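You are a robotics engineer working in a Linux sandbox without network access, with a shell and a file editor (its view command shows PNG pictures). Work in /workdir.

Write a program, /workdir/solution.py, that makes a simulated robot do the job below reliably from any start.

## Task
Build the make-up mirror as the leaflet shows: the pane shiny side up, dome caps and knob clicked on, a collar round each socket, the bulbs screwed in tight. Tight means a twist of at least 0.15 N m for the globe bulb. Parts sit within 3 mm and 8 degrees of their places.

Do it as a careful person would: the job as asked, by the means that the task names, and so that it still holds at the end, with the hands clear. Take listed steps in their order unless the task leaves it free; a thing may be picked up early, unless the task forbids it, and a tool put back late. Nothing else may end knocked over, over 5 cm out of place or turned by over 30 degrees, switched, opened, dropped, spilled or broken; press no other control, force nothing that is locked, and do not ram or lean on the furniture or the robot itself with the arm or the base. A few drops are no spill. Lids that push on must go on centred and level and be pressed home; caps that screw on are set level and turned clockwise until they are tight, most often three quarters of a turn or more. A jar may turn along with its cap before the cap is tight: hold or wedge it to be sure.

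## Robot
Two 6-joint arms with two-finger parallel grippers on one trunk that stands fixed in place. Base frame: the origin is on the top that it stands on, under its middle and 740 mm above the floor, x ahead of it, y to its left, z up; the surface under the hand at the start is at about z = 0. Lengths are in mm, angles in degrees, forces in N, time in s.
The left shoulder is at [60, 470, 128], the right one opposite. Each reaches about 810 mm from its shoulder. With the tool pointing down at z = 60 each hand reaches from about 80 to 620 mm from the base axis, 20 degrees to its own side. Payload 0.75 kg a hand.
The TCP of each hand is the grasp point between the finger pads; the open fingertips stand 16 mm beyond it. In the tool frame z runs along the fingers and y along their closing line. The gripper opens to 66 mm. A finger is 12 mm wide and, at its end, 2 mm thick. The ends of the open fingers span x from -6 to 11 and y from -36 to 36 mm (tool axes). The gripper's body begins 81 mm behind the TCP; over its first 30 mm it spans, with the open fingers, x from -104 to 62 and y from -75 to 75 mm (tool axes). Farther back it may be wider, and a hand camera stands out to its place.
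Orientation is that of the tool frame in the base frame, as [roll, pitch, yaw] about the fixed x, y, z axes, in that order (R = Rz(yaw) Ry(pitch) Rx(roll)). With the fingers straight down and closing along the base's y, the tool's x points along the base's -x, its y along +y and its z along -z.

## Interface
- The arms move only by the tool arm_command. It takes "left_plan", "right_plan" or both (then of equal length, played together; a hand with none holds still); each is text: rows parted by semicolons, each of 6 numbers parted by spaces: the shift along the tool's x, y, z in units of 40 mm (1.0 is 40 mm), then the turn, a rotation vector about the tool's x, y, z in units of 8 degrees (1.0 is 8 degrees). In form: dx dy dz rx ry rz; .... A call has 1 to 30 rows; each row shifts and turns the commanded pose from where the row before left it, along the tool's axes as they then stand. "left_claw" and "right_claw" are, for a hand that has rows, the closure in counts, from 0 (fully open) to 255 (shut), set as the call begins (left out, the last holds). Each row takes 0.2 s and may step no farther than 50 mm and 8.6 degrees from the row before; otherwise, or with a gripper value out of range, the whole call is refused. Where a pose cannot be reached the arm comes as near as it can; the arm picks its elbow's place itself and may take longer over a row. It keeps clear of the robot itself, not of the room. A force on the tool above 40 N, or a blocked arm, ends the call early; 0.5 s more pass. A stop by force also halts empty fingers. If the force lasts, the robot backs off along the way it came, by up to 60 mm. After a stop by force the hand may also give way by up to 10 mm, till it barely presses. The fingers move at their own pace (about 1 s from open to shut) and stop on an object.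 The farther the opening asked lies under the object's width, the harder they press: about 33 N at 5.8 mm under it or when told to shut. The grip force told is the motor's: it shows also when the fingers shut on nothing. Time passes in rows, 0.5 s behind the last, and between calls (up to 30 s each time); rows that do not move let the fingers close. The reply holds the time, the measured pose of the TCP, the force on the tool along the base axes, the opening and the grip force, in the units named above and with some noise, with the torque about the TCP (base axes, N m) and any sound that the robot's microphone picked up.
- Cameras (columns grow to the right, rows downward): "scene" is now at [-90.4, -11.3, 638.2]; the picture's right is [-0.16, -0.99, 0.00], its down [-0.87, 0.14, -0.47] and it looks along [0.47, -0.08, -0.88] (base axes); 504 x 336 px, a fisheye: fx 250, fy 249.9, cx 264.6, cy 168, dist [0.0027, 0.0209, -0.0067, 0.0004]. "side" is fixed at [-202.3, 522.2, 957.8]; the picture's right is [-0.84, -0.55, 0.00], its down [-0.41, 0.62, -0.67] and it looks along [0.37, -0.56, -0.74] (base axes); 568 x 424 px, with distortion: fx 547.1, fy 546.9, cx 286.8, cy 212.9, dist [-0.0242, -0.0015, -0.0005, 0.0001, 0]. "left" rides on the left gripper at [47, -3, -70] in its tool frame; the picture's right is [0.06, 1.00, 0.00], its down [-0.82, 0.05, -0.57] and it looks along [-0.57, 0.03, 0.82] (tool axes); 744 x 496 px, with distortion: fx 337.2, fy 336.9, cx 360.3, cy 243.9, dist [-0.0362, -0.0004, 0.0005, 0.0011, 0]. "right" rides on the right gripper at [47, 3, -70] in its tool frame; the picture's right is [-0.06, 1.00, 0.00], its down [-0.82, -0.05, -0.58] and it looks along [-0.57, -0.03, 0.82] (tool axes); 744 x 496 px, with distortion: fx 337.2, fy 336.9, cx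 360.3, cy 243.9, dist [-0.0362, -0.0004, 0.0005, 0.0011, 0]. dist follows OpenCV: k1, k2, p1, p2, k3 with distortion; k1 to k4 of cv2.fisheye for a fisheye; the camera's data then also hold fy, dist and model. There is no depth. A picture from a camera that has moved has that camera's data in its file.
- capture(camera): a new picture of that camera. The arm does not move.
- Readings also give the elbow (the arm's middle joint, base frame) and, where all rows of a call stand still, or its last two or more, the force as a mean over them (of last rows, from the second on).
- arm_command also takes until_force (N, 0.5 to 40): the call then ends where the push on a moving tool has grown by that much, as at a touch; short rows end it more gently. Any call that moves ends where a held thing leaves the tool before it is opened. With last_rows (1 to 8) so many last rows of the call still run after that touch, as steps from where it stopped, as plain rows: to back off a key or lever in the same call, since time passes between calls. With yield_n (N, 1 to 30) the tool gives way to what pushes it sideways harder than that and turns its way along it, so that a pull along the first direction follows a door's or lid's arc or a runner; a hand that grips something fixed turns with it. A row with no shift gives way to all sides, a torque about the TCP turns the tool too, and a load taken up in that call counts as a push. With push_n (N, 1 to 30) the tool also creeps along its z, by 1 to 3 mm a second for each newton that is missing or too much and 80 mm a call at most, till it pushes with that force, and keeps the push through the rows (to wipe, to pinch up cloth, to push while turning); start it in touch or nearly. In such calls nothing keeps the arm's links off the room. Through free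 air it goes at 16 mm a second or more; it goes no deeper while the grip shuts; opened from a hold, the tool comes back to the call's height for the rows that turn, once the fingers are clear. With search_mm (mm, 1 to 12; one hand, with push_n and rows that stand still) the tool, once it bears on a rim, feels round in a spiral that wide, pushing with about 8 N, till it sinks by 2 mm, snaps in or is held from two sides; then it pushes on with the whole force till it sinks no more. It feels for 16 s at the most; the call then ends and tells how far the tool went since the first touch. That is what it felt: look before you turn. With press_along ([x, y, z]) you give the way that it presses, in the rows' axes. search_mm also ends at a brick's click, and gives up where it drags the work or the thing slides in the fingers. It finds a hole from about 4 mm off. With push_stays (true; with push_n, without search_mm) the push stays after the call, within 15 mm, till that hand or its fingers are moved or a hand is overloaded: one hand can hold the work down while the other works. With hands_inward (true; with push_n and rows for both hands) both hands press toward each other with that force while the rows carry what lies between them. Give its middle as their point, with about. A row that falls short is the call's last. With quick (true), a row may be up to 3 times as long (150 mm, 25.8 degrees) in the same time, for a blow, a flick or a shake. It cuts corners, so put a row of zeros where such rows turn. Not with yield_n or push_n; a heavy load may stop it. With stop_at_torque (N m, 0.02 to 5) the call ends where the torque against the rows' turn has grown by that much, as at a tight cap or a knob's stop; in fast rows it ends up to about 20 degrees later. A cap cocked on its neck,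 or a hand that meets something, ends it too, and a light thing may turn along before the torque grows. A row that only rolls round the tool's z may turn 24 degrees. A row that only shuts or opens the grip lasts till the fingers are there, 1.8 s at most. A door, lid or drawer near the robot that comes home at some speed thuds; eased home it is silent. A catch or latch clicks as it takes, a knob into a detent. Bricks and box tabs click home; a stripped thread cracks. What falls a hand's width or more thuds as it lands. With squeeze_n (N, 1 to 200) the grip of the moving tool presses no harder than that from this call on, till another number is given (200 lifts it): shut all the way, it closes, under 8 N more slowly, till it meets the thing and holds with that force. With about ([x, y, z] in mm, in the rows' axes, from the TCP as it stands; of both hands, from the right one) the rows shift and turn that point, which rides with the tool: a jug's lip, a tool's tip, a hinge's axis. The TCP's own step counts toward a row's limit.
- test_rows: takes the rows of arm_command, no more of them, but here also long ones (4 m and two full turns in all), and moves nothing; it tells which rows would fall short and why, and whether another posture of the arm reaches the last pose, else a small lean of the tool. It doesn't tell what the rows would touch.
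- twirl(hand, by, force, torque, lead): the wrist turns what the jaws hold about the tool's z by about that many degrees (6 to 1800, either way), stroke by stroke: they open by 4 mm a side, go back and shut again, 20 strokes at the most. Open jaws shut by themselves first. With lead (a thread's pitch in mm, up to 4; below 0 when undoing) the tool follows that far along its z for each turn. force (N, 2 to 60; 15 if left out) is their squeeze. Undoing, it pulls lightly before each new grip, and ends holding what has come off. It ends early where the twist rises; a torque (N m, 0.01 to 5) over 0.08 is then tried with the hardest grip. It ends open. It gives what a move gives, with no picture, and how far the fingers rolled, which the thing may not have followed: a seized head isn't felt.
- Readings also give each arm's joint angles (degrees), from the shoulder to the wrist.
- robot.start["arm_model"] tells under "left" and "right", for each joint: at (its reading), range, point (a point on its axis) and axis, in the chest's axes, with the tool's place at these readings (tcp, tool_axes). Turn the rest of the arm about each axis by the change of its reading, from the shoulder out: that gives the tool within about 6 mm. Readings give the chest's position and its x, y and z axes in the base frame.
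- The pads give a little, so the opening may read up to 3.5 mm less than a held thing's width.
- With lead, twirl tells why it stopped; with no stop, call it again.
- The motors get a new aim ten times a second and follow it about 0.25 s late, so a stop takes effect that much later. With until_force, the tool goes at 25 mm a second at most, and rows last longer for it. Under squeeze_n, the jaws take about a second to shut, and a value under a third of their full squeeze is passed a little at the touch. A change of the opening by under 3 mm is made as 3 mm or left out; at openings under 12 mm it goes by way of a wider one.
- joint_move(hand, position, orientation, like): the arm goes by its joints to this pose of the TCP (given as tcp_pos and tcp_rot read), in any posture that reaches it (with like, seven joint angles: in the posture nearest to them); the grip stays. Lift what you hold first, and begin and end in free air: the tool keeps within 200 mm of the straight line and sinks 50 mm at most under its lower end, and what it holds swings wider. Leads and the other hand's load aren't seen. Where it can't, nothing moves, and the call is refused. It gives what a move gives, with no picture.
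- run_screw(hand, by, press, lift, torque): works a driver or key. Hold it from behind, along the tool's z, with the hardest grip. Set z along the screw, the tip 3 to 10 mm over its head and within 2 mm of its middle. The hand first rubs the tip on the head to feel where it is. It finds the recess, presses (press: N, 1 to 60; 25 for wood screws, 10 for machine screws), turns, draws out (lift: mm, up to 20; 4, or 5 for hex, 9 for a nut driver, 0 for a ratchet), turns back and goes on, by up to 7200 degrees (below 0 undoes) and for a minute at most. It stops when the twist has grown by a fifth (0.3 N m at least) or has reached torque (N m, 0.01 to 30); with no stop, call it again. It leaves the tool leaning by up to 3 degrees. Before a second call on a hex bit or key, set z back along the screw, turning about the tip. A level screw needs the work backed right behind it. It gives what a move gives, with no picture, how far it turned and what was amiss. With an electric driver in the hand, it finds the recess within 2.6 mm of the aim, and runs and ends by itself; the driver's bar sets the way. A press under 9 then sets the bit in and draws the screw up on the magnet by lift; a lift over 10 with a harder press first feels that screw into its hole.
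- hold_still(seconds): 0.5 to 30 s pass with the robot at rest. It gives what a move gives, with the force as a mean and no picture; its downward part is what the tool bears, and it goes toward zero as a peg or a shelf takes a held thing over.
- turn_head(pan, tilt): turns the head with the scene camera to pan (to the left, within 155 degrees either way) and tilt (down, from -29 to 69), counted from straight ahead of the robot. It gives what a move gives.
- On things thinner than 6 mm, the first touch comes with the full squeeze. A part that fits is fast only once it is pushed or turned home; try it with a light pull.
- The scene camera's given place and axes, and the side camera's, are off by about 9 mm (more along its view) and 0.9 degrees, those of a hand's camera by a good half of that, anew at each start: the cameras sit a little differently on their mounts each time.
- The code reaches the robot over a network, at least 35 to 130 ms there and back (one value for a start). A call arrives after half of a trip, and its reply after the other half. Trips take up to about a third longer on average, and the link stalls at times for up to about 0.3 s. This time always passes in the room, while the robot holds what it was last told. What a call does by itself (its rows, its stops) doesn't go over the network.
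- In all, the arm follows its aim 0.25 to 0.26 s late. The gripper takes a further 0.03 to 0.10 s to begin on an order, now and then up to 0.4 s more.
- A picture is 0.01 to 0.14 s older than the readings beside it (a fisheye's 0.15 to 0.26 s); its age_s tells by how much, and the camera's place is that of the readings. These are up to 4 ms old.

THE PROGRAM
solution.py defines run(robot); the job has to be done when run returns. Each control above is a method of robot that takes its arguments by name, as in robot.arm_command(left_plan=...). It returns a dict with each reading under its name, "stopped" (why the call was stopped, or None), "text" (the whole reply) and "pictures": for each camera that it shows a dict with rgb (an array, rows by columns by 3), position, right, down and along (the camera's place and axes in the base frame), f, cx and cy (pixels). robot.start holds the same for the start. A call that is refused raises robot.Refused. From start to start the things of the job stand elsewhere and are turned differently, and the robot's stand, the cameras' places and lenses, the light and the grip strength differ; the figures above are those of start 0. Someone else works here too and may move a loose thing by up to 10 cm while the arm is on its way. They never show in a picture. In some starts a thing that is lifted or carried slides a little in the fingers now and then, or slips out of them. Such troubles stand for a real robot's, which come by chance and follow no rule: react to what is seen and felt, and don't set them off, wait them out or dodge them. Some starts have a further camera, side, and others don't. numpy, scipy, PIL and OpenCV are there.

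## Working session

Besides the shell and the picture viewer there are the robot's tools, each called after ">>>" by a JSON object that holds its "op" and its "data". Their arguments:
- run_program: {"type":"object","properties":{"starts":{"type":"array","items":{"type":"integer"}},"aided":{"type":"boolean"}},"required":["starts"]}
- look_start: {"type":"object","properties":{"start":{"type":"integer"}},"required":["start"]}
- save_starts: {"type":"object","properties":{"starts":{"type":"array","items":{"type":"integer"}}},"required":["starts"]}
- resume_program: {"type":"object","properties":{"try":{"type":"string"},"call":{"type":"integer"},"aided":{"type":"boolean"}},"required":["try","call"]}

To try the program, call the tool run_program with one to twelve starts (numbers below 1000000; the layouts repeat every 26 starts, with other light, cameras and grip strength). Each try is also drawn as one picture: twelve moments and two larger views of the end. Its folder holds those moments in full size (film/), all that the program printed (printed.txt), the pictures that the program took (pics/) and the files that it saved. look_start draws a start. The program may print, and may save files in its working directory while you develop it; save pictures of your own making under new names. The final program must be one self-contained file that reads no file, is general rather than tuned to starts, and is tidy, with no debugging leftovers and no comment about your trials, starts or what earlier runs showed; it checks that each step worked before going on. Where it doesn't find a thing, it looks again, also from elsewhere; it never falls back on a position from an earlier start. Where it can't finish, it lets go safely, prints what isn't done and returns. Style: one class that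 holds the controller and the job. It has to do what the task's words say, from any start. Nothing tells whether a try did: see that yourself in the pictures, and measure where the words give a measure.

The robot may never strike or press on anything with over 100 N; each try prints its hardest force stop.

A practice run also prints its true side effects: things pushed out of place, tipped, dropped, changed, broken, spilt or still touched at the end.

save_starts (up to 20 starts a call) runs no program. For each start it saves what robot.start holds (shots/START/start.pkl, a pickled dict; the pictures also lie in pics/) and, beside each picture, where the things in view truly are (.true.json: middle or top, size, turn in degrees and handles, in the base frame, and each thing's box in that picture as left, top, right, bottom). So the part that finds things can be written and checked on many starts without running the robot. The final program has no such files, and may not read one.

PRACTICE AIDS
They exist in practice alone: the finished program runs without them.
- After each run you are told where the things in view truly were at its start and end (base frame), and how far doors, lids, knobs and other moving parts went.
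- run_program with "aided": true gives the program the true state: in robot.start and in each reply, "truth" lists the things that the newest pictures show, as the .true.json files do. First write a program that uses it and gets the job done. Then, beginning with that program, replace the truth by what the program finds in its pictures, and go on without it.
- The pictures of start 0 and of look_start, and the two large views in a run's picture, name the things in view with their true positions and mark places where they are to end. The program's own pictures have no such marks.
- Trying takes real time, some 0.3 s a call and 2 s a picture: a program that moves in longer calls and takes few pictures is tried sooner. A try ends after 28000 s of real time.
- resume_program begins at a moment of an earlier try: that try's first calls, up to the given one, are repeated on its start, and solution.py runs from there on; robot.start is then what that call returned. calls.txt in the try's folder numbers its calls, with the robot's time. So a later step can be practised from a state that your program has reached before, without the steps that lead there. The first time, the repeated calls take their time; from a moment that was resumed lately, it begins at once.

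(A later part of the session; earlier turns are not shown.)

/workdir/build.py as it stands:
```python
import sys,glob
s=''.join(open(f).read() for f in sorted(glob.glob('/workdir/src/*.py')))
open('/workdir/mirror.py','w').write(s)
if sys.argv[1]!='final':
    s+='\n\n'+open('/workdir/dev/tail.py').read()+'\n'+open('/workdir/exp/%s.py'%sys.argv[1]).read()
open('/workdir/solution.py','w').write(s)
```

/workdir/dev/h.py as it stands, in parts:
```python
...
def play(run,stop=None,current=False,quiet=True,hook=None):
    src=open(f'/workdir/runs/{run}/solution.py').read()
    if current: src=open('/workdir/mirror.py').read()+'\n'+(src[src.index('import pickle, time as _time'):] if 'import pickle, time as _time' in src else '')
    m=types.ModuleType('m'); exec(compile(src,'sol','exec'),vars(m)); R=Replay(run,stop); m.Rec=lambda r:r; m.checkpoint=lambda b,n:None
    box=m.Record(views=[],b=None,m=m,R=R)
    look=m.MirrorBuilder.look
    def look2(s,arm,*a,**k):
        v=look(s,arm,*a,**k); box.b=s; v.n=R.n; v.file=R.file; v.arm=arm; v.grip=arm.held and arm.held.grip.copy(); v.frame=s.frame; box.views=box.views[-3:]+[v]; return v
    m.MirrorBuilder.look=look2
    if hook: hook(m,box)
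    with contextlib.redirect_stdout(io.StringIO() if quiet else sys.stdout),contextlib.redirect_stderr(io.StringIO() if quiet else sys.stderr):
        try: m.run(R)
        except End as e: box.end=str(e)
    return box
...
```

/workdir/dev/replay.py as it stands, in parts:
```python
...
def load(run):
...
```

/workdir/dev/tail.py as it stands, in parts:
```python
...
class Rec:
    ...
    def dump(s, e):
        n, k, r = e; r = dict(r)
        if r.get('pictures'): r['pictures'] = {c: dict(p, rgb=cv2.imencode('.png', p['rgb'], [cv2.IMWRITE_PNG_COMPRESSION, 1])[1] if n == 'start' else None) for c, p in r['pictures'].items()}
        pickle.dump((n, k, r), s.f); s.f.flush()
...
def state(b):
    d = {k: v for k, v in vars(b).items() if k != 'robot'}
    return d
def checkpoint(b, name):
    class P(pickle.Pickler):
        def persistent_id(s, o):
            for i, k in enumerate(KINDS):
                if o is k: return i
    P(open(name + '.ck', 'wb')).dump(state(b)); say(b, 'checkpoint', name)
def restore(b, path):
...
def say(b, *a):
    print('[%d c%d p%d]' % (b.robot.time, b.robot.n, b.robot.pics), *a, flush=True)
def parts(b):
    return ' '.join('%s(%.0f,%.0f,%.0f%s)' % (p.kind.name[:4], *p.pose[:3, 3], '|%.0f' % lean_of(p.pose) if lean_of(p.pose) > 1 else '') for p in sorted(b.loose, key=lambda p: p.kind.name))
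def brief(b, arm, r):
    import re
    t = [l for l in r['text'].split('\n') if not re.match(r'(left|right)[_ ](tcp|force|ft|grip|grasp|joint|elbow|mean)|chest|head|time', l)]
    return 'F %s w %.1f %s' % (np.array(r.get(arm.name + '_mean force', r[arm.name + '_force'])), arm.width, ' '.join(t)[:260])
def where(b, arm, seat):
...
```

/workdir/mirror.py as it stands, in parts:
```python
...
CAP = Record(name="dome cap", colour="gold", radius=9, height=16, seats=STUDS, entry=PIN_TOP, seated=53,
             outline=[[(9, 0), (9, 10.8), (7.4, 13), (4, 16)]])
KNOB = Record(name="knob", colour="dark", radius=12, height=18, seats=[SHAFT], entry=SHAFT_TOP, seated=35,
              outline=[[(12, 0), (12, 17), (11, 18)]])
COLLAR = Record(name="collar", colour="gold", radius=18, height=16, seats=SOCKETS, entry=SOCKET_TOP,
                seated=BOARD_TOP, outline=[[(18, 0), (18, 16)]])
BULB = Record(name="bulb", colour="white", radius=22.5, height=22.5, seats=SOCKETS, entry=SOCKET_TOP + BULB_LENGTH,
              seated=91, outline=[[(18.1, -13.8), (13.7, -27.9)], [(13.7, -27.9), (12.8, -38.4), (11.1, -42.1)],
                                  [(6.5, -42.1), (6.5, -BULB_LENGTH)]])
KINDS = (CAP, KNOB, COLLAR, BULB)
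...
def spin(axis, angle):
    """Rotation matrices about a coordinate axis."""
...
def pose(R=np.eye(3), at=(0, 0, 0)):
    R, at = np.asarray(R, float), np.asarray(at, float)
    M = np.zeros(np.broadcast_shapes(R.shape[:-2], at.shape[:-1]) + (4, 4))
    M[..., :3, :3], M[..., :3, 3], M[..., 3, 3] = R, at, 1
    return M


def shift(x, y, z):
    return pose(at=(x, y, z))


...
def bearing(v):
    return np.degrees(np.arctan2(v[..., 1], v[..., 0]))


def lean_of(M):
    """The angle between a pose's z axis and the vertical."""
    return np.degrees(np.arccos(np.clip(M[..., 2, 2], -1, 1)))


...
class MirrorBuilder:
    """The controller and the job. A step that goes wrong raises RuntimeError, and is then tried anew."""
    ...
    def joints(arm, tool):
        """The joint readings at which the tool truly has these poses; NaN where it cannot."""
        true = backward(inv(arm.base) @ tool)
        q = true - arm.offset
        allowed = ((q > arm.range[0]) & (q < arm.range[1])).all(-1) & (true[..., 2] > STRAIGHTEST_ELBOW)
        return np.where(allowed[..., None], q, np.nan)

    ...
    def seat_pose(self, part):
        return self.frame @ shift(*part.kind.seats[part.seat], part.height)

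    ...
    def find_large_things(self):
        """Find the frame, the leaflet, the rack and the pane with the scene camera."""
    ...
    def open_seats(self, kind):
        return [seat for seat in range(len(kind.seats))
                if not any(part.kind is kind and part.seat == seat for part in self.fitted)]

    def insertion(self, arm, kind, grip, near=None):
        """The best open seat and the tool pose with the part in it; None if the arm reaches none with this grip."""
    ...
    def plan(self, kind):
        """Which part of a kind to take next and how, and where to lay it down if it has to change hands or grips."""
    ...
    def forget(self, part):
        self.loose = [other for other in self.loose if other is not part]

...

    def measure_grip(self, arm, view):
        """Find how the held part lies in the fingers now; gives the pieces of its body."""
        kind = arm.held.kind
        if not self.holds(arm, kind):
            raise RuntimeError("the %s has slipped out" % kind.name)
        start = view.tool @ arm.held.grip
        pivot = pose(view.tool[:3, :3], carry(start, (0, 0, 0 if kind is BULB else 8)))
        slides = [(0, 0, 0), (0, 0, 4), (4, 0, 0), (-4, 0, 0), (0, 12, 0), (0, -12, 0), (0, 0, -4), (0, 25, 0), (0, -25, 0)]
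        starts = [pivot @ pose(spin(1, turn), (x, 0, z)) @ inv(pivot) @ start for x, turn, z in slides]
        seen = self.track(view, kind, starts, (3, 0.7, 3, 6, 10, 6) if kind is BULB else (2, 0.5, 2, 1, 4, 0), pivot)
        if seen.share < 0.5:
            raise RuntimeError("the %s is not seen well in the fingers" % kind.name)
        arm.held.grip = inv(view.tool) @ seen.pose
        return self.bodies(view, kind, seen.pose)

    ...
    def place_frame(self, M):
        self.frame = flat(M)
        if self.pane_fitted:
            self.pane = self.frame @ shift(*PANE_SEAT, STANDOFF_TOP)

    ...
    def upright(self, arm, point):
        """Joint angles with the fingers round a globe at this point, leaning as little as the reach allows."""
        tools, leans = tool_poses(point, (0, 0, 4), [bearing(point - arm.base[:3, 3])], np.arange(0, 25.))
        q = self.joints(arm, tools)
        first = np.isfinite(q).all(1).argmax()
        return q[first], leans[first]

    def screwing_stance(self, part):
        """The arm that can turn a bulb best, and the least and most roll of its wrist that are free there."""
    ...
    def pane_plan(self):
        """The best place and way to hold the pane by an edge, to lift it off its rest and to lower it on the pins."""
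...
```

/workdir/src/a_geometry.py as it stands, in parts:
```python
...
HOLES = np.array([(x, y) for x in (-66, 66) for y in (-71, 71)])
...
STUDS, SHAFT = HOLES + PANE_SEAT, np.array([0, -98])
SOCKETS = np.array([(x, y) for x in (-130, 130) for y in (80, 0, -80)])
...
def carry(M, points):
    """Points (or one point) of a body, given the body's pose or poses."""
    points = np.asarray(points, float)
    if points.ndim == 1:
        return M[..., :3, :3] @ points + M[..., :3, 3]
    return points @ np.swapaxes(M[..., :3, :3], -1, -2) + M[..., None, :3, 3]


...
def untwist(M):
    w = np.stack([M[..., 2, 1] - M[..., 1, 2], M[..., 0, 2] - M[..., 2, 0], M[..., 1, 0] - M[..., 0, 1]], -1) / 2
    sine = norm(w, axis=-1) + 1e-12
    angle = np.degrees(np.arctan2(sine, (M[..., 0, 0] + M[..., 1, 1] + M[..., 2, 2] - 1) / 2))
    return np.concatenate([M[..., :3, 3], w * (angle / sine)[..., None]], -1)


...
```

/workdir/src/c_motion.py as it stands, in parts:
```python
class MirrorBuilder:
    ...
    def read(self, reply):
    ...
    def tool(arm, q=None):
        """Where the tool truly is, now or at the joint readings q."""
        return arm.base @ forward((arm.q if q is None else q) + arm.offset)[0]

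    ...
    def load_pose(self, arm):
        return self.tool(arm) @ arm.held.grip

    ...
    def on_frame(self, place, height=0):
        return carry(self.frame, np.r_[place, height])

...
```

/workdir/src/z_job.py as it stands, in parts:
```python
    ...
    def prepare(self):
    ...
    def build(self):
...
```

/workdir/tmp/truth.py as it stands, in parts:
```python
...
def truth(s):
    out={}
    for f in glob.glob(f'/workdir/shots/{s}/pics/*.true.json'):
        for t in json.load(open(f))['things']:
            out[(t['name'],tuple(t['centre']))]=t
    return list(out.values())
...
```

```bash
            self.fitted = [other for other in self.fitted if other is not part]
            raise RuntimeError("the bulb no longer stands in its socket")
        part.height = carry(inv(frame), seen.pose[:3, 3])[2]
        return seen.pose[:3, 3]

    def roll(self, arm, to, step, lead=0, **options):
        turn = to - arm.q[5]
        count = int(abs(turn) / step) + 1
        return self.command(arm, np.tile((0, 0, lead * turn / 360 / 40 / count, 0, 0, turn / 8 / count), (count, 1)), **options)

    def tighten(self, arm):
        """Turn on in small steps; true once the bulb resists with the twist that makes it tight."""
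        for _ in range(15):
            if arm.q[5] > arm.range[1, 5] - 3:
                break
            reply = self.command(arm, np.array([(0, 0, 0, 0, 0, 1.5 / 8)] + [np.zeros(6)] * 2))
            if -self.tool(arm)[:3, 2] @ reply[arm.name + "_ft_torque"] > TIGHT:
                return True
        return False

    def screw_in(self, part):
        """Take a bulb that stands in its socket from above, and turn it stroke by stroke until it is tight."""
        stance = self.screwing_stance(part)
        arm, point = stance.arm, np.array([0, 0, 4])

        def around(globe):
            return np.r_[self.upright(arm, globe)[0][:5], stance.least]

        self.park(self.other(arm))
        self.travel(arm, around(self.seat_pose(part)[:3, 3] + (0, 0, HOVER)), OPEN_WIDTH)
        globe = self.measure_globe(arm, part)
        self.settle(arm, self.tool(arm, around(globe + (0, 0, 12))), point, 2.5, 4)
        globe = self.measure_globe(arm, part)
        self.settle(arm, self.tool(arm, around(globe)), point, 0.6, 1.5)
        tight, squeeze = False, 12
        for _ in range(int(1500 / (stance.most - stance.least)) + 2):
            self.set_fingers(arm, 0, squeeze_n=squeeze)
            self.set_fingers(arm, 0)
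            if not self.holds(arm, BULB):
                break
            if self.roll(arm, stance.most, 12, THREAD_PITCH, stop_at_torque=0.15)["stopped"]:
                tight, squeeze = self.tighten(arm), squeeze + 8
            self.set_fingers(arm, 56)
            if tight:
                break
            self.roll(arm, stance.least, 23)
        self.rise(arm, 30, OPEN_WIDTH)
        self.measure_globe(arm, part)
        self.rise(arm, 25)
        if not tight or part.height > BULB.seated + 2.5:
            raise RuntimeError("the bulb is not yet screwed home")
        part.tight = True

E
cat > src/g_pane.py <<'E'
    # ---- The pane ----

    def find_pane(self, arm):
        """Look at the pane from above and fit its outline."""
        view = self.look_at(arm, self.pane[:3, 3], 340)
        self.observe(view)
        around = self.hiding(view, map(block_points, self.frame_blocks()[:1]), 1)
        rough = search_from_above(around, 1 - 2 * view.masks["green"], self.pane[2, 3] + PANE_THICKNESS, PANE_HALF,
                                  bearing(self.pane[:3, 0]) + np.arange(-45, 45, 5))[0]
        starts = [M @ pose(spin(2, turn)) for M in (self.pane, lifted(rough, self.pane[2, 3])) for turn in (0, 90)]
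        seen = max((fit(view, pane_traces, start, (20, 20, 1, 0, 0, 5), (24, 16, 10, 6, 4, 2, 2)) for start in starts),
                   key=lambda result: result.count)
        if seen.share < 0.6 or seen.whole < 0.4:
            raise RuntimeError("the pane is not where it was")
        self.pane = self.rest = seen.pose

    def taking_poses(self, hold):
        """Before the pane, with a finger under its edge, and with the fingers about to close on the tilted pane."""
        edge = self.pane @ hold.edge
        before, under = (pane_hold(edge @ shift(x, 0, -5), hold.slew, hold.flip, 24, OPEN_WIDTH) for x in (-45, 0))
        return np.array([before, under, pane_hold(hinged(edge, hold.half + 42, 16), hold.slew, hold.flip)])

    def over_pins(self, hold, height):
        """The pane's pose, tilted, with its far holes this high over the standoffs."""
        seat = self.frame @ pose(spin(2, hold.turn), np.r_[PANE_SEAT, STANDOFF_TOP + height])
        return hinged(seat @ hold.edge, hold.span, hold.tilt) @ inv(hold.edge)

    def leaving_poses(self, hold):
        """Openings and tool poses that let the pane's near edge slide down the lower finger."""
        edge = self.frame @ pose(spin(2, hold.turn), np.r_[PANE_SEAT, STANDOFF_TOP]) @ hold.edge
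        height = min(hold.span * np.sin(np.radians(hold.tilt)), 29)
        return [(width, pane_hold(edge @ shift(x, 0, z), hold.slew, hold.flip, tilt, width, depth))
                for width, x, z, tilt, depth in ((22, 2, height, 30, 28), (42, 1, 16, 42, 24), (42, -26, 16, 42, 24))]

    def carrying_way(self, arm, start, end):
        """Joint angles that take the pane up, across and down, and keep its tilt; None if there is no such way."""
        top = max(start[2, 3], end[2, 3]) + 35
        corners = [start, lifted(start, top - start[2, 3]), lifted(end, top - end[2, 3]), end]
        way = np.vstack([self.line(arm, a, b) for a, b in zip(corners, corners[1:])])
        return way if abs(np.diff(way, axis=0)).max() < 20 else None

    def pane_plan(self):
        """The best place and way to hold the pane by an edge, to lift it off its rest and to lower it on the pins."""
        blocks, holds = self.obstacles(skip="pane"), []
        for arm, side, along, slew, flip in itertools.product(self.arms, range(4), (0, -20, 20, -38, 38), range(-45, 46, 15), (-1, 1)):
            half = PANE_HALF[side % 2]
            hold = Record(arm=arm, edge=pose(spin(2, 90 * side)) @ shift(-half, along, 0), half=half, span=2 * half - 19,
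                          slew=slew, flip=flip)
            hold.grip = inv(pane_hold(hold.edge, slew, flip))
            off_balance = abs(hold.grip[0, 3] - 4)
            taking = self.taking_poses(hold)
            if off_balance > 45 or np.isnan(self.joints(arm, taking)).any():
                continue
            cost = self.best(arm, taking, blocks, OPEN_WIDTH, up=30).mean() + off_balance / 12 + abs(slew) / 30
            for turn, tilt in itertools.product((0, 180), (10, 13, 16)) if np.isfinite(cost) else []:
                way = Record(**vars(hold), turn=turn, tilt=tilt)
                tool = self.over_pins(way, 7) @ inv(way.grip)
                way.cost = cost + tilt / 3 + self.best(arm, tool[None], blocks, PANE_THICKNESS, up=30)[0]
                for width, tool in self.leaving_poses(way) if np.isfinite(way.cost) else []:
                    way.cost += self.best(arm, tool[None], blocks, width, up=15)[0] / 3
                holds.append(way)
        for hold in sorted((hold for hold in holds if np.isfinite(hold.cost)), key=lambda hold: hold.cost):
            way = self.carrying_way(hold.arm, self.taking_poses(hold)[-1], self.over_pins(hold, 30) @ inv(hold.grip))
            load = Record(kind=None, grip=hold.grip)
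            if way is not None and self.gaps(hold.arm, way[4:], blocks, PANE_THICKNESS, load).min() > 3:
                return hold
        raise RuntimeError("no way is found to take the pane to the frame")

    def take_pane(self, hold):
        arm = hold.arm
        self.park(self.other(arm))
        self.travel(arm, self.joints(arm, lifted(self.taking_poses(hold)[0], 30)), OPEN_WIDTH)
        seen = fit(self.look(arm), pane_traces, self.pane, (3, 3, 2, 0.2, 0.2, 0.7), (14, 8, 4, 2, 2))
        if seen.share < 0.5:
            raise RuntimeError("the pane is not where it was")
        self.pane = flat(seen.pose, seen.pose[2, 3])
        before, under, closing = self.taking_poses(hold)
        self.settle(arm, before, (0, 0, 0), 3, 1.5)
        self.glide(arm, under, pace=0.25)
        self.settle(arm, closing, (0, 0, 0), 2)
        self.set_fingers(arm, 0, squeeze_n=FULL_SQUEEZE)
        if not self.holds(arm, None):
            self.set_fingers(arm, OPEN_WIDTH)
            self.glide(arm, under)
            self.glide(arm, before)
            raise RuntimeError("the fingers did not close on the pane")
        arm.held, self.pane = Record(kind=None, grip=hold.grip, hold=hold), None

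    def measure_pane(self, arm, view):
        """Find the held pane against the frame in the other hand's view; gives its pose."""
        if not self.holds(arm, None):
            raise RuntimeError("the pane has slipped out")
        tool, start = self.tool(arm), self.load_pose(arm)
        hand = [ring(radius, at, 8) @ spin(0, turn) + at - at @ spin(0, turn) for *point, radius in gripper_balls(arm.width)
                for at in [carry(tool, point)] for turn in (0, 90)]
        view = self.hiding(view, [np.vstack(pair) for pair in zip(hand[::2], hand[1::2])], 8)
        seen = fit(view, pane_traces, start, (8, 8, 8, 3, 3, 3), (20, 14, 8, 5, 3, 2, 2))
        if seen.share < 0.55 or seen.whole < 0.3:
            raise RuntimeError("the pane is not seen well in the fingers")
        outline = carry(seen.pose, np.c_[np.sign(HOLES) * PANE_HALF, np.zeros(4)])
        frame = self.measure_frame(view, [outline])
        arm.held.grip = inv(tool) @ self.frame @ inv(frame) @ seen.pose
        return self.load_pose(arm)

    def set_pane(self, arm):
        """Thread the far holes on their pins while the other hand's camera watches, then let the near edge down."""
        hold, watcher = arm.held.hold, self.other(arm)
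        way = self.carrying_way(arm, self.tool(arm), self.over_pins(hold, 30) @ inv(arm.held.grip))
        if way is None:
            raise RuntimeError("the pane cannot be carried to the frame")
        self.drive(arm, way, pace=0.4)
        far = HOLES[carry(inv(hold.edge), np.c_[HOLES, np.zeros(4)])[:, 0] > hold.half]
        far = np.c_[far, np.zeros(2)]
        pins = PIN_TOP - STANDOFF_TOP
        self.pane = self.load_pose(arm)
        try:
            view = self.look_at(watcher, carry(self.over_pins(hold, pins), far.mean(0) * 0.5), 300)
        finally:
            self.pane = None
        for height in pins + 10, pins + 3, pins + 3, pins + 3, pins + 3:
            off = carry(self.measure_pane(arm, view), far) - carry(self.over_pins(hold, pins + 3), far)
            if norm(off[:, :2], axis=1).max() < 0.9 and abs(off[:, 2]).max() < 2:
                break
            self.settle(arm, self.over_pins(hold, height) @ inv(arm.held.grip), carry(arm.held.grip, far.mean(0)), 0.5, 1)
            view = self.look(watcher)
        self.glide(arm, self.over_pins(hold, pins - 8) @ inv(arm.held.grip), pace=0.05)
        holes = carry(self.measure_pane(arm, self.look(watcher)), far)
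        if holes[:, 2].max() > PIN_TOP - 2.5:
            raise RuntimeError("the pane's holes have missed the pins")
        arm.held = None
        for width, tool in self.leaving_poses(hold):
            self.set_fingers(arm, width)
            self.glide(arm, tool, pace=0.2)
        self.pane = self.frame @ shift(*PANE_SEAT, STANDOFF_TOP)
        self.rise(arm, 40)
        self.park(watcher)

    def inspect_pane(self, arm):
        """Look at the pane on the frame; gives its pose against its seat."""
        view = self.look_at(arm, self.on_frame(PANE_SEAT, STANDOFF_TOP), 300, (60, 70, 50, 80, 40))
        frame = self.measure_frame(view)
        seat = frame @ shift(*PANE_SEAT, STANDOFF_TOP)
        seen = max((fit(view, pane_traces, lifted(seat, up), (4, 4, 6, 3, 3, 2), (14, 8, 5, 3, 2, 2)) for up in (0, 7, 14)),
                   key=lambda result: result.count)
        if seen.share < 0.55:
            raise RuntimeError("the pane is not seen on the frame")
        return inv(seat) @ seen.pose

    def fit_pane(self):
        arm = next((arm for arm in self.arms if arm.held), None)
        if arm is None:
            self.find_pane(self.nearest_arm(self.pane[:3, 3]))
            hold = self.pane_plan()
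            arm = hold.arm
            self.take_pane(hold)
        self.set_pane(arm)
        off = self.inspect_pane(arm)
        if norm(carry(off, np.c_[HOLES, np.zeros(4)]) - np.c_[HOLES, np.zeros(4)], axis=1).max() > 4:
            raise RuntimeError("the pane is not down on its standoffs")
        self.pane_fitted = True

E
cat > src/z_job.py <<'E'
    # ---- The job ----

    def nearest_arm(self, point):
        return min(self.arms, key=lambda arm: norm((point - arm.base[:3, 3])[:2]))

    def prepare(self):
        for arm in self.arms:
            self.park(arm)
        self.find_large_things()
        for arm in self.arms:
            self.calibrate(arm)
            self.survey(arm)
            self.park(arm)

    def search(self, near):
        """Look for missing parts: around a place first, then over the whole table, then from other sides."""
        first = self.nearest_arm(near)
        if self.missing():
            self.park(self.other(first))
            self.observe(self.look_at(first, near * (1, 1, 0), 330))
        for again, arm in itertools.product((False, True), (first, self.other(first))):
            if self.missing():
                self.park(self.other(arm))
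                self.survey(arm, again)

    def unfinished(self, kind):
        """How many seats of a kind are not done."""
        slack = [part for part in self.fitted if part.kind is kind is BULB and not getattr(part, "tight", False)]
        return len(self.open_seats(kind)) + len(slack)

    def fit_next(self, kind):
        """Take one step toward fitting all parts of a kind."""
        for part in self.fitted:
            if part.kind is BULB and not getattr(part, "tight", False):
                return self.screw_in(part)
        arm, lay = next((arm for arm in self.arms if arm.held), None), None
        if arm is None:
            if kind in self.missing():
                self.search(self.frame[:3, 3])
            plan = self.plan(kind)
            arm, lay = plan.grasp.arm, plan.lay
            if not self.pick(plan.grasp):
                return
        place = None if lay else self.insertion(arm, kind, arm.held.grip)
        if place:
            return self.insert(arm, place)
        part = Record(kind=kind, pose=self.load_pose(arm))
        lay = lay or self.laying(arm, part, arm.held.grip, self.relay_places(part))
        if lay is None:
            raise RuntimeError("no place is found to lay the %s down" % kind.name)
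        self.lay_down(arm, lay)

    def recover(self):
        """After a trouble: get clear, see what is still held, and look for what is missing."""
        busy = min(self.arms, key=lambda arm: self.tool(arm)[2, 3])
        place = self.tool(busy)[:3, 3]
        for arm in self.arms:
            if arm.held and not self.holds(arm, arm.held.kind):
                arm.held, place = None, self.tool(arm)[:3, 3]
        if place[2] < 200:
            self.rise(busy, 40)
        if not any(arm.held for arm in self.arms):
            self.search(place)

    def persist(self, step, done, tries):
        """Repeat a step until it is done; false if that fails too often."""
        troubled = False
        for _ in range(tries):
            if done():
                break
            try:
                if troubled:
                    self.recover()
            except (RuntimeError, self.robot.Refused) as trouble:
                print(trouble)
            try:
                step()
                troubled, self.unrest = False, self.unrest / 2
            except (RuntimeError, self.robot.Refused) as trouble:
                print(trouble)
                troubled, self.unrest = True, self.unrest + 0.7
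        return done()

    def build(self):
        self.prepare()
        self.persist(self.fit_pane, lambda: self.pane_fitted, 4)
        for kind in KINDS:
            self.persist(lambda: self.fit_next(kind), lambda: not self.unfinished(kind), 4 * len(kind.seats) + 6)
        for arm in self.arms:
            self.park(arm)


def run(robot):
    MirrorBuilder(robot).build()
E
python - <<'E'
s=open('/workdir/src/z_job.py').read()
s=s.replace("if kind in self.missing():","if any(kind is lacking for lacking in self.missing()):")
open('/workdir/src/z_job.py','w').write(s)
E
python build.py final; ls shots/0 shots/0/pics; python -c "
import json;print(json.dumps(json.load(open('shots/0/pics/000_scene.true.json')))[:700])"; cat tmp/truth.py; cat dev/c2.py
```

```text
shots/0:
pics
start.pkl

shots/0/pics:
000_left.json
000_left.png
000_left.true.json
000_right.json
000_right.png
000_right.true.json
000_scene.json
000_scene.png
000_scene.true.json
000_side.json
000_side.png
000_side.true.json
{"time_s": 0.0, "things": [{"name": "mirror frame", "centre": [326.0, -133.0, 31.0], "size": [350.0, 260.0, 62.0], "yaw": -89.0, "tilt": 0, "foot_top_z": [0.0, 62.0], "box": [219, 98, 349, 189]}, {"name": "mirror pane", "centre": [456.0, 193.0, 33.0], "size": [170.0, 180.0, 5.0], "yaw": -88.0, "tilt": 0, "foot_top_z": [30.0, 35.0], "box": [149, 94, 203, 147]}, {"name": "socket collar", "centre": [188.0, -418.0, 8.0], "size": [36.0, 36.0, 16.0], "yaw": 68.0, "tilt": 0, "foot_top_z": [0.0, 16.0], "box": [372, 160, 385, 172]}, {"name": "socket collar", "centre": [655.0, -400.0, 8.0], "size": [36.0, 36.0, 16.0], "yaw": 86.0, "tilt": 0, "foot_top_z": [0.0, 16.0], "box": [325, 62, 333, 71]}, {"nam
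import json,glob,pickle
def truth(s):
    out={}
    for f in glob.glob(f'/workdir/shots/{s}/pics/*.true.json'):
        for t in json.load(open(f))['things']:
            out[(t['name'],tuple(t['centre']))]=t
    return list(out.values())
if __name__=='__main__':
  for s in range(26):
    T=truth(s); d=pickle.load(open(f'/workdir/shots/{s}/start.pkl','rb'))
    print('==',s,list(d['pictures']),'L',d['left_tcp_pos'],'R',d['right_tcp_pos'],d['head pan, tilt'], d['arm_model']['left']['point'][0], d['arm_model']['right']['point'][0])
    for n in sorted(set(t['name'] for t in T)):
        print('  ',n[:12],' '.join('(%d,%d,%d|%d,%d)'%(*t['centre'],t['yaw'],t['tilt']) if n in('globe bulb','mirror frame','mirror pane') or t['tilt'] else '(%d,%d)'%tuple(t['centre'][:2]) for t in T if t['name']==n), set(tuple(t['size']) for t in T if t['name']==n) if s<3 else '')
import sys,pickle,time; sys.path[:0]=['/workdir/tmp','/workdir']; from mont import mont; from truth import truth
from mirror import *
np.set_printoptions(precision=1,suppress=True,linewidth=200)
out=[]
for s in range(26):
    d=pickle.load(open(f'/workdir/shots/{s}/start.pkl','rb'))
    class R:
        start=d
        def turn_head(s,**k): return d
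        def capture(s,camera): return d
    b=MirrorBuilder(R()); t=time.time(); b.find_large_things(); T={x['name']:x for x in truth(s)}
    f=lambda M:np.r_[M[:2,3],bearing(M[:3,0])] if M is not None else np.zeros(3)
    e=lambda M,n,m:(f(M)-np.r_[T[n]['centre'][:2],T[n]['yaw']]+[0,0,m/2])%[1e9,1e9,m]-[0,0,m/2] if 0 else np.r_[f(M)[:2]-T[n]['centre'][:2],(f(M)[2]-T[n]['yaw']+m/2)%m-m/2]
    print(s,e(b.frame,'mirror frame',360),e(b.pane,'mirror pane',180),f(b.rack),f(b.leaflet),round(time.time()-t,1))
    v=b.capture('scene'); im=d['pictures']['scene']['rgb'][...,::-1].copy(); m=v.hidden
    for P in [block_points(o) for o in b.obstacles()[:2]+b.obstacles()[3:11]+b.pane_blocks()]:
        m=v.hidden*0; paint(v,m,P); cv2.drawContours(im,cv2.findContours(m,cv2.RETR_LIST,cv2.CHAIN_APPROX_NONE)[0],-1,(0,0,255),1)
    out.append(im[:300,40:480])
mont(out[:16],cols=4,scale=.9)
```

```bash
cd /workdir && cat > dev/p1.py <<'E'
import sys,pickle,time; sys.path[:0]=['/workdir/tmp','/workdir']; from truth import truth
from mirror import *
cv2.setNumThreads(1)
np.set_printoptions(precision=1,suppress=True,linewidth=200)
def world(s):
    d=pickle.load(open(f'/workdir/shots/{s}/start.pkl','rb'))
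    class R:
        start=d
        def turn_head(s,**k): return d
        def capture(s,camera): return d
    b=MirrorBuilder(R()); b.find_large_things()
    for a in b.arms: a.q=a.home.copy()
    for t in truth(s):
        c=np.array(t['centre']); n=t['name']
        if n=='mirror frame': b.frame=pose(spin(2,t['yaw']),c*(1,1,0))
        elif n=='mirror pane': b.pane=b.rest=pose(spin(2,t['yaw']),(c[0],c[1],30))
        elif n=='globe bulb':
            if c[2]>40: M=shift(c[0],c[1],66)
            else: R_=spin(2,t['yaw']+180); M=pose(R_@spin(1,74),c*(1,1,0)+R_[:,0]*17+(0,0,22.5))
            b.loose.append(Record(kind=BULB,pose=M,doubt=500))
        else:
            k={'socket collar':COLLAR,'dome cap':CAP,'dimmer knob':KNOB}.get(n)
            if k: b.loose.append(Record(kind=k,pose=shift(c[0],c[1],0),doubt=500))
    return b
tilt=lambda T:180-lean_of(T)
if __name__=='__main__':
  mode=sys.argv[1]
  for s in map(int,sys.argv[2:]):
    b=world(s); t=time.time(); out='%d n%d fr(%.0f,%.0f|%.0f)'%(s,len(b.loose),*b.frame[:2,3],bearing(b.frame[:3,0]))
    if 'p' in mode:
      try:
        h=b.pane_plan(); out+=' pane(%.0f,%.0f|%.0f) %s side%.0f t%.0f slew%d flip%d turn%d tilt%d c%.1f %.0fs'%(*b.pane[:2,3],bearing(b.pane[:3,0]),h.arm.name[0],bearing(h.edge[:3,0]),(inv(h.edge))[1,3],h.slew,h.flip,h.turn,h.tilt,h.cost,time.time()-t)
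      except RuntimeError as e: out+=' PANE FAIL pane(%.0f,%.0f|%.0f)'%(*b.pane[:2,3],bearing(b.pane[:3,0]))
    b.pane_fitted=True; b.place_frame(b.frame)
    for kind in KINDS if 'k' in mode else []:
        out+=' |'
        for i in range(14):
            if not b.open_seats(kind) or not any(p.kind is kind for p in b.loose): break
            try: p=b.plan(kind)
            except RuntimeError: out+=' FAIL%s seats%s'%([tuple(map(int,x.pose[:2,3])) for x in b.loose if x.kind is kind],b.open_seats(kind)); break
            g=p.grasp; b.forget(g.part); a=g.arm; a.q=b.joints(a,g.tool)
            if p.lay: b.loose.append(Record(kind=kind,pose=p.lay.place.pose,doubt=500)); out+=' %s>(%.0f,%.0f)'%(a.name[0],*p.lay.place.pose[:2,3])
            else:
                pl=b.insertion(a,kind,g.grip); r=Record(kind=kind,seat=pl.seat,height=kind.seated); out+=' %s%.0f:%.0f'%(a.name[0],tilt(pl.tool),p.cost); b.fitted.append(r)
                if kind is BULB:
                    try: r.height=99; st=b.screwing_stance(r); out+='/%s%d%s'%(st.arm.name[0],b.upright(st.arm,b.seat_pose(r)[:3,3])[1],'' if st.most-st.least==320 else '[%d]'%(st.most-st.least)); r.height=91
                    except RuntimeError: out+='/NOSCREW'
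            for a in b.arms: a.q=a.home.copy()
    print(out,'%.0fs'%(time.time()-t),flush=True)
E
export OMP_NUM_THREADS=1 OPENBLAS_NUM_THREADS=1; (python dev/p1.py p $(seq 0 12) > tmp/p1.txt 2>&1 & python dev/p1.py p $(seq 13 25) > tmp/p2.txt 2>&1; wait); cat tmp/p1.txt tmp/p2.txt
```

```text
0 n14 fr(326,-133|-89) pane(456,193|-88) l side0 t-20 slew-15 flip-1 turn0 tilt16 c15.0 0s 0s
1 n14 fr(345,100|-90) pane(434,449|-85) l side0 t0 slew0 flip-1 turn0 tilt16 c14.0 0s 0s
2 n14 fr(281,34|-174) pane(423,287|-87) l side0 t20 slew15 flip-1 turn0 tilt16 c18.8 0s 0s
3 n14 fr(317,82|-91) pane(388,436|-90) l side0 t-20 slew-15 flip-1 turn0 tilt16 c14.0 0s 0s
4 n14 fr(345,150|-90) pane(317,493|-101) l side0 t0 slew0 flip-1 turn0 tilt16 c13.4 0s 0s
5 n14 fr(347,41|-88) pane(467,386|-80) l side0 t-20 slew-15 flip-1 turn0 tilt16 c14.4 0s 0s
6 n14 fr(345,50|-90) pane(415,349|-74) l side0 t-20 slew-15 flip-1 turn0 tilt16 c14.4 0s 0s
7 n14 fr(345,50|-90) pane(471,371|-87) l side0 t-20 slew-15 flip-1 turn0 tilt16 c14.3 0s 0s
8 n14 fr(345,150|-90) pane(394,491|-70) l side0 t-20 slew-15 flip-1 turn0 tilt16 c13.8 0s 0s
9 n14 fr(346,-27|-88) pane(369,302|-79) l side0 t-20 slew-15 flip-1 turn0 tilt16 c14.7 0s 0s
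10 n14 fr(317,181|-90) pane(467,465|-88) l side0 t-20 slew-15 flip-1 turn0 tilt16 c13.9 0s 0s
11 n14 fr(298,9|-8) PANE FAIL pane(436,373|-99) 1s
12 n14 fr(337,148|-91) pane(462,492|-93) l side0 t0 slew0 flip-1 turn0 tilt16 c13.7 0s 0s
13 n14 fr(302,98|83) pane(336,396|-90) l side0 t0 slew0 flip-1 turn180 tilt16 c14.2 0s 0s
14 n14 fr(375,165|99) PANE FAIL pane(507,475|-82) 1s
15 n14 fr(292,30|178) pane(431,407|-67) l side0 t38 slew30 flip-1 turn0 tilt16 c18.8 1s 1s
16 n14 fr(380,166|-93) pane(441,489|-85) l side0 t0 slew0 flip-1 turn0 tilt16 c13.3 0s 0s
17 n14 fr(338,16|-90) pane(383,312|-91) l side0 t-20 slew-15 flip-1 turn0 tilt16 c14.4 0s 0s
18 n14 fr(320,17|-86) pane(426,322|-98) l side0 t-20 slew-15 flip-1 turn0 tilt16 c14.8 0s 0s
19 n14 fr(334,31|-90) pane(384,397|-85) l side0 t-20 slew-15 flip-1 turn0 tilt16 c14.3 0s 0s
20 n14 fr(345,150|-90) pane(436,493|-96) l side0 t0 slew0 flip-1 turn0 tilt16 c13.6 1s 1s
21 n14 fr(348,102|-89) pane(317,460|-80) l side0 t-20 slew-15 flip-1 turn0 tilt16 c13.9 0s 0s
22 n14 fr(345,150|-90) pane(398,498|-98) l side0 t0 slew0 flip-1 turn0 tilt16 c13.5 0s 0s
23 n14 fr(344,55|-94) pane(466,378|-96) l side0 t0 slew0 flip-1 turn0 tilt16 c14.0 0s 0s
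24 n14 fr(320,160|-96) pane(462,487|-82) l side0 t0 slew0 flip-1 turn0 tilt16 c13.5 0s 0s
25 n14 fr(376,56|-88) pane(365,346|-93) l side0 t-20 slew-15 flip-1 turn0 tilt16 c14.1 0s 0s
```

```bash
cd /workdir && cat >> dev/tail.py <<'E'
def traced(b):
    """Write a trace of the steps into trace.txt; print only troubles."""
    global print
    import builtins
    T = open('trace.txt', 'w'); B = MirrorBuilder
    def log(*a): builtins.print('[%d c%d]' % (b.robot.time, b.robot.n), *a, file=T, flush=True)
    def print(*a, **k): log('!!', *a); builtins.print('[c%d]' % b.robot.n, *a, flush=True)
    def wrap(name, text):
        f = getattr(B, name)
        def g(s, *a, **k):
            r = f(s, *a, **k)
            try: log(name, text(r, *a, **k))
            except Exception as e: log(name, 'log error', repr(e))
            return r
        setattr(B, name, g)
    def rel(arm):
        p = b.load_pose(arm)[:3, 3]
        if arm.held.kind is None: return p
        d = [p - b.on_frame(x) for x in arm.held.kind.seats]; return min(d, key=norm)
    tl = lambda T_: 180 - lean_of(T_)
    wrap('plan', lambda r, kind: '%s %s at %s lean %.0f tilt %.0f cost %.1f %s' % (kind.name, r.grasp.arm.name, r.grasp.part.pose[:3, 3].round(), lean_of(r.grasp.part.pose), tl(r.grasp.tool), r.cost, 'relay %s' % r.lay.place.pose[:3, 3] if r.lay else ''))
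    wrap('pick', lambda r, g: '%s w %.1f' % (r, g.arm.width))
    wrap('measure_grip', lambda r, arm, v: '%s %s' % (arm.held.grip[:3, 3], arm.held.grip[:3, 2]))
    wrap('measure_frame', lambda r, *a: '%s %.2f' % (r[:3, 3], bearing(r[:3, 0])))
    wrap('track', lambda r, v, kind, *a: 'n %d share %.2f z %.1f lean %.1f' % (r.count, r.share, r.pose[2, 3], lean_of(r.pose)))
    wrap('settle', lambda r, arm, goal, point, *a: carry(b.tool(arm), point) - carry(goal, point))
    wrap('press', lambda r, arm, f, n, **k: '%s %s %s %s' % (f, k or '', rel(arm) if arm.held else b.tool(arm)[:3, 3], brief(b, arm, r)))
    wrap('measure_globe', lambda r, arm, part: '%s h %.1f' % (r - b.on_frame(SOCKETS[part.seat]), part.height))
    wrap('roll', lambda r, arm, *a, **k: '%.0f %s tz %.2f' % (arm.q[5], r['stopped'] and r['stopped'][:50], r[arm.name + '_ft_torque'][2]))
    wrap('tighten', lambda r, arm: '%s %.1f %s' % (r, arm.q[5], b.robot.last[arm.name + '_ft_torque']))
    wrap('screwing_stance', lambda r, part: '%s seat %d cost %.1f %d..%d' % (r.arm.name, part.seat, r.cost, r.least, r.most))
    wrap('inspect', lambda r, v, kind, seat: 'DONE %s %d' % (kind.name, seat))
    wrap('find_pane', lambda r, arm: '%s %.1f' % (b.pane[:3, 3], bearing(b.pane[:3, 0])))
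    wrap('pane_plan', lambda h: 'side %.0f t %.0f slew %d flip %d turn %d tilt %d c %.1f' % (bearing(h.edge[:3, 0]), inv(h.edge)[1, 3], h.slew, h.flip, h.turn, h.tilt, h.cost))
    wrap('take_pane', lambda r, h: 'w %.1f' % h.arm.width)
    wrap('measure_pane', lambda r, arm, v: 'grip change %s far holes %s F %s' % (untwist(inv(arm.held.hold.grip) @ arm.held.grip), np.array([h_ - s_ for h_ in carry(r, np.c_[HOLES, np.zeros(4)]) for s_ in [min((b.on_frame(x) for x in STUDS), key=lambda s_: norm(s_ - h_))] if h_[2] < r[2, 3]]).ravel(), b.robot.last.get(arm.name + '_force')))
    wrap('inspect_pane', lambda r, arm: untwist(r))
    wrap('search', lambda r, *a: parts(b)); wrap('prepare', lambda r: parts(b))
    f = B.persist; count = [0]
    def persist(s, *a, **k):
        P = pickle.Pickler(open('step%d.ck' % count[0], 'wb')); checkpoint(b, 'step%d' % count[0], log); count[0] += 1
        return f(s, *a, **k)
    B.persist = persist
    return log
E
python - <<'E'
s=open('/workdir/dev/tail.py').read()
s=s.replace("def checkpoint(b, name):","def checkpoint(b, name, log=None):").replace("dump(state(b)); say(b, 'checkpoint', name)","dump(state(b)); log('checkpoint', name) if log else say(b, 'checkpoint', name)").replace("P = pickle.Pickler(open('step%d.ck' % count[0], 'wb')); ","")
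open('/workdir/dev/tail.py','w').write(s)
s=open('/workdir/dev/h.py').read()
s=s.replace("m.checkpoint=lambda b,n:None","m.checkpoint=lambda *a:None; import os; os.chdir('/workdir/tmp')")
open('/workdir/dev/h.py','w').write(s)
E
cat > exp/full.py <<'E'
def run(robot):
    b = MirrorBuilder(Rec(robot)); traced(b)
    try: b.build()
    except Exception: traceback.print_exc()
E
cat > exp/pane.py <<'E'
def run(robot):
    b = MirrorBuilder(Rec(robot)); log = traced(b)
    try:
        b.prepare(); b.persist(b.fit_pane, lambda: b.pane_fitted, 1)
    except Exception: traceback.print_exc()
E
python build.py pane; export OMP_NUM_THREADS=1 OPENBLAS_NUM_THREADS=1; nohup nice python dev/p1.py k $(seq 0 25) > tmp/p1.txt 2>&1 &
```

```text
(no output)
```

>>> {"op": "run_program", "data": {"starts": [6,24]}}

```text
start 6: the program ran to its end; ended at 192 s after 114 calls; force stops 0; side effects: none; picture: runs/015_start6/film.png
truly, at the start (base frame, mm): mirror frame middle [345.0, 50.0, 31.0], turned -90.0 degrees; mirror pane middle [415.0, 349.0, 33.0], turned -74.0 degrees; socket collar middle [86.0, -333.0, 8.0], turned -109.0 degrees; socket collar middle [256.0, -173.0, 8.0], turned -25.0 degrees; socket collar middle [159.0, -312.0, 8.0], turned -91.0 degrees; socket collar middle [82.0, -105.0, 8.0], turned 63.0 degrees; socket collar middle [220.0, -270.0, 8.0], turned 169.0 degrees; socket collar middle [268.0, -442.0, 8.0], turned -78.0 degrees; dome cap middle [124.0, 303.0, 8.0], turned 8.0 degrees; dome cap middle [358.0, 253.0, 8.0], turned -151.0 degrees; dome cap middle [530.0, 171.0, 8.0], turned -19.0 degrees; dome cap middle [330.0, 486.0, 8.0], turned -158.0 degrees; dimmer knob middle [507.0, 251.0, 9.0], turned -17.0 degrees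; globe bulb middle [321.0, -215.0, 18.0], turned -114.0 degrees; globe bulb middle [625.0, -304.0, 18.0], turned 107.0 degrees; globe bulb middle [96.0, -238.0, 18.0], turned -73.0 degrees
truly, at the end (base frame, mm): mirror frame middle [345.0, 50.0, 31.0], turned -90.0 degrees; mirror pane middle [363.0, 51.0, 51.0], turned -90.0 degrees; socket collar middle [86.0, -333.0, 8.0], turned -109.0 degrees; socket collar middle [256.0, -173.0, 8.0], turned -25.0 degrees; socket collar middle [159.0, -312.0, 8.0], turned -91.0 degrees; socket collar middle [82.0, -105.0, 8.0], turned 63.0 degrees; socket collar middle [220.0, -270.0, 8.0], turned 169.0 degrees; socket collar middle [268.0, -442.0, 8.0], turned -78.0 degrees; dome cap middle [124.0, 303.0, 8.0], turned 8.0 degrees; dome cap middle [358.0, 253.0, 8.0], turned -151.0 degrees; dome cap middle [530.0, 171.0, 8.0], turned -19.0 degrees; dome cap middle [330.0, 486.0, 8.0], turned -158.0 degrees; dimmer knob middle [507.0, 251.0, 9.0], turned -17.0 degrees; globe bulb middle [321.0, -215.0, 18.0], turned -114.0 degrees; globe bulb middle [625.0, -304.0, 18.0], turned 107.0 degrees; globe bulb middle [96.0, -238.0, 18.0], turned -73.0 degrees

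start 24: the program ran to its end; ended at 125 s after 73 calls; force stops 0; side effects: vm glass is still touched; picture: runs/015_start24/film.png
truly, at the start (base frame, mm): mirror frame middle [320.0, 160.0, 31.0], turned -96.0 degrees; mirror pane middle [462.0, 487.0, 33.0], turned -82.0 degrees; socket collar middle [95.0, 2.0, 8.0], turned -16.0 degrees; socket collar middle [70.0, -195.0, 8.0], turned 31.0 degrees; socket collar middle [85.0, -119.0, 8.0], turned 152.0 degrees; socket collar middle [576.0, -160.0, 8.0], turned -145.0 degrees; socket collar middle [202.0, -135.0, 8.0], turned -172.0 degrees; socket collar middle [244.0, -221.0, 8.0], turned -129.0 degrees; dome cap middle [194.0, 486.0, 8.0], turned -11.0 degrees; dome cap middle [95.0, 333.0, 8.0], turned -171.0 degrees; dome cap middle [99.0, 249.0, 8.0], turned -176.0 degrees; dome cap middle [311.0, 473.0, 8.0], turned -45.0 degrees; dimmer knob middle [267.0, 439.0, 9.0], turned 15.0 degrees; globe bulb middle [338.0, -215.0, 26.0], turned 179.0 degrees; globe bulb middle [378.0, -332.0, 18.0], turned -88.0 degrees; globe bulb middle [156.0, -278.0, 18.0], turned 102.0 degrees
truly, at the end (base frame, mm): mirror frame middle [320.0, 160.0, 31.0], turned -96.0 degrees; mirror pane middle [337.0, 154.0, 78.0], turned -97.0 degrees; socket collar middle [95.0, 2.0, 8.0], turned -16.0 degrees; socket collar middle [70.0, -195.0, 8.0], turned 31.0 degrees; socket collar middle [85.0, -119.0, 8.0], turned 152.0 degrees; socket collar middle [576.0, -160.0, 8.0], turned -145.0 degrees; socket collar middle [202.0, -135.0, 8.0], turned -172.0 degrees; socket collar middle [244.0, -221.0, 8.0], turned -129.0 degrees; dome cap middle [194.0, 486.0, 8.0], turned -11.0 degrees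; dome cap middle [95.0, 333.0, 8.0], turned -171.0 degrees; dome cap middle [99.0, 249.0, 8.0], turned -176.0 degrees; dome cap middle [311.0, 473.0, 8.0], turned -45.0 degrees; dimmer knob middle [267.0, 439.0, 9.0], turned 15.0 degrees; globe bulb middle [338.0, -215.0, 26.0], turned 179.0 degrees; globe bulb middle [378.0, -332.0, 18.0], turned -88.0 degrees; globe bulb middle [156.0, -278.0, 18.0], turned 102.0 degrees
[c73] the pane's holes have missed the pins
```

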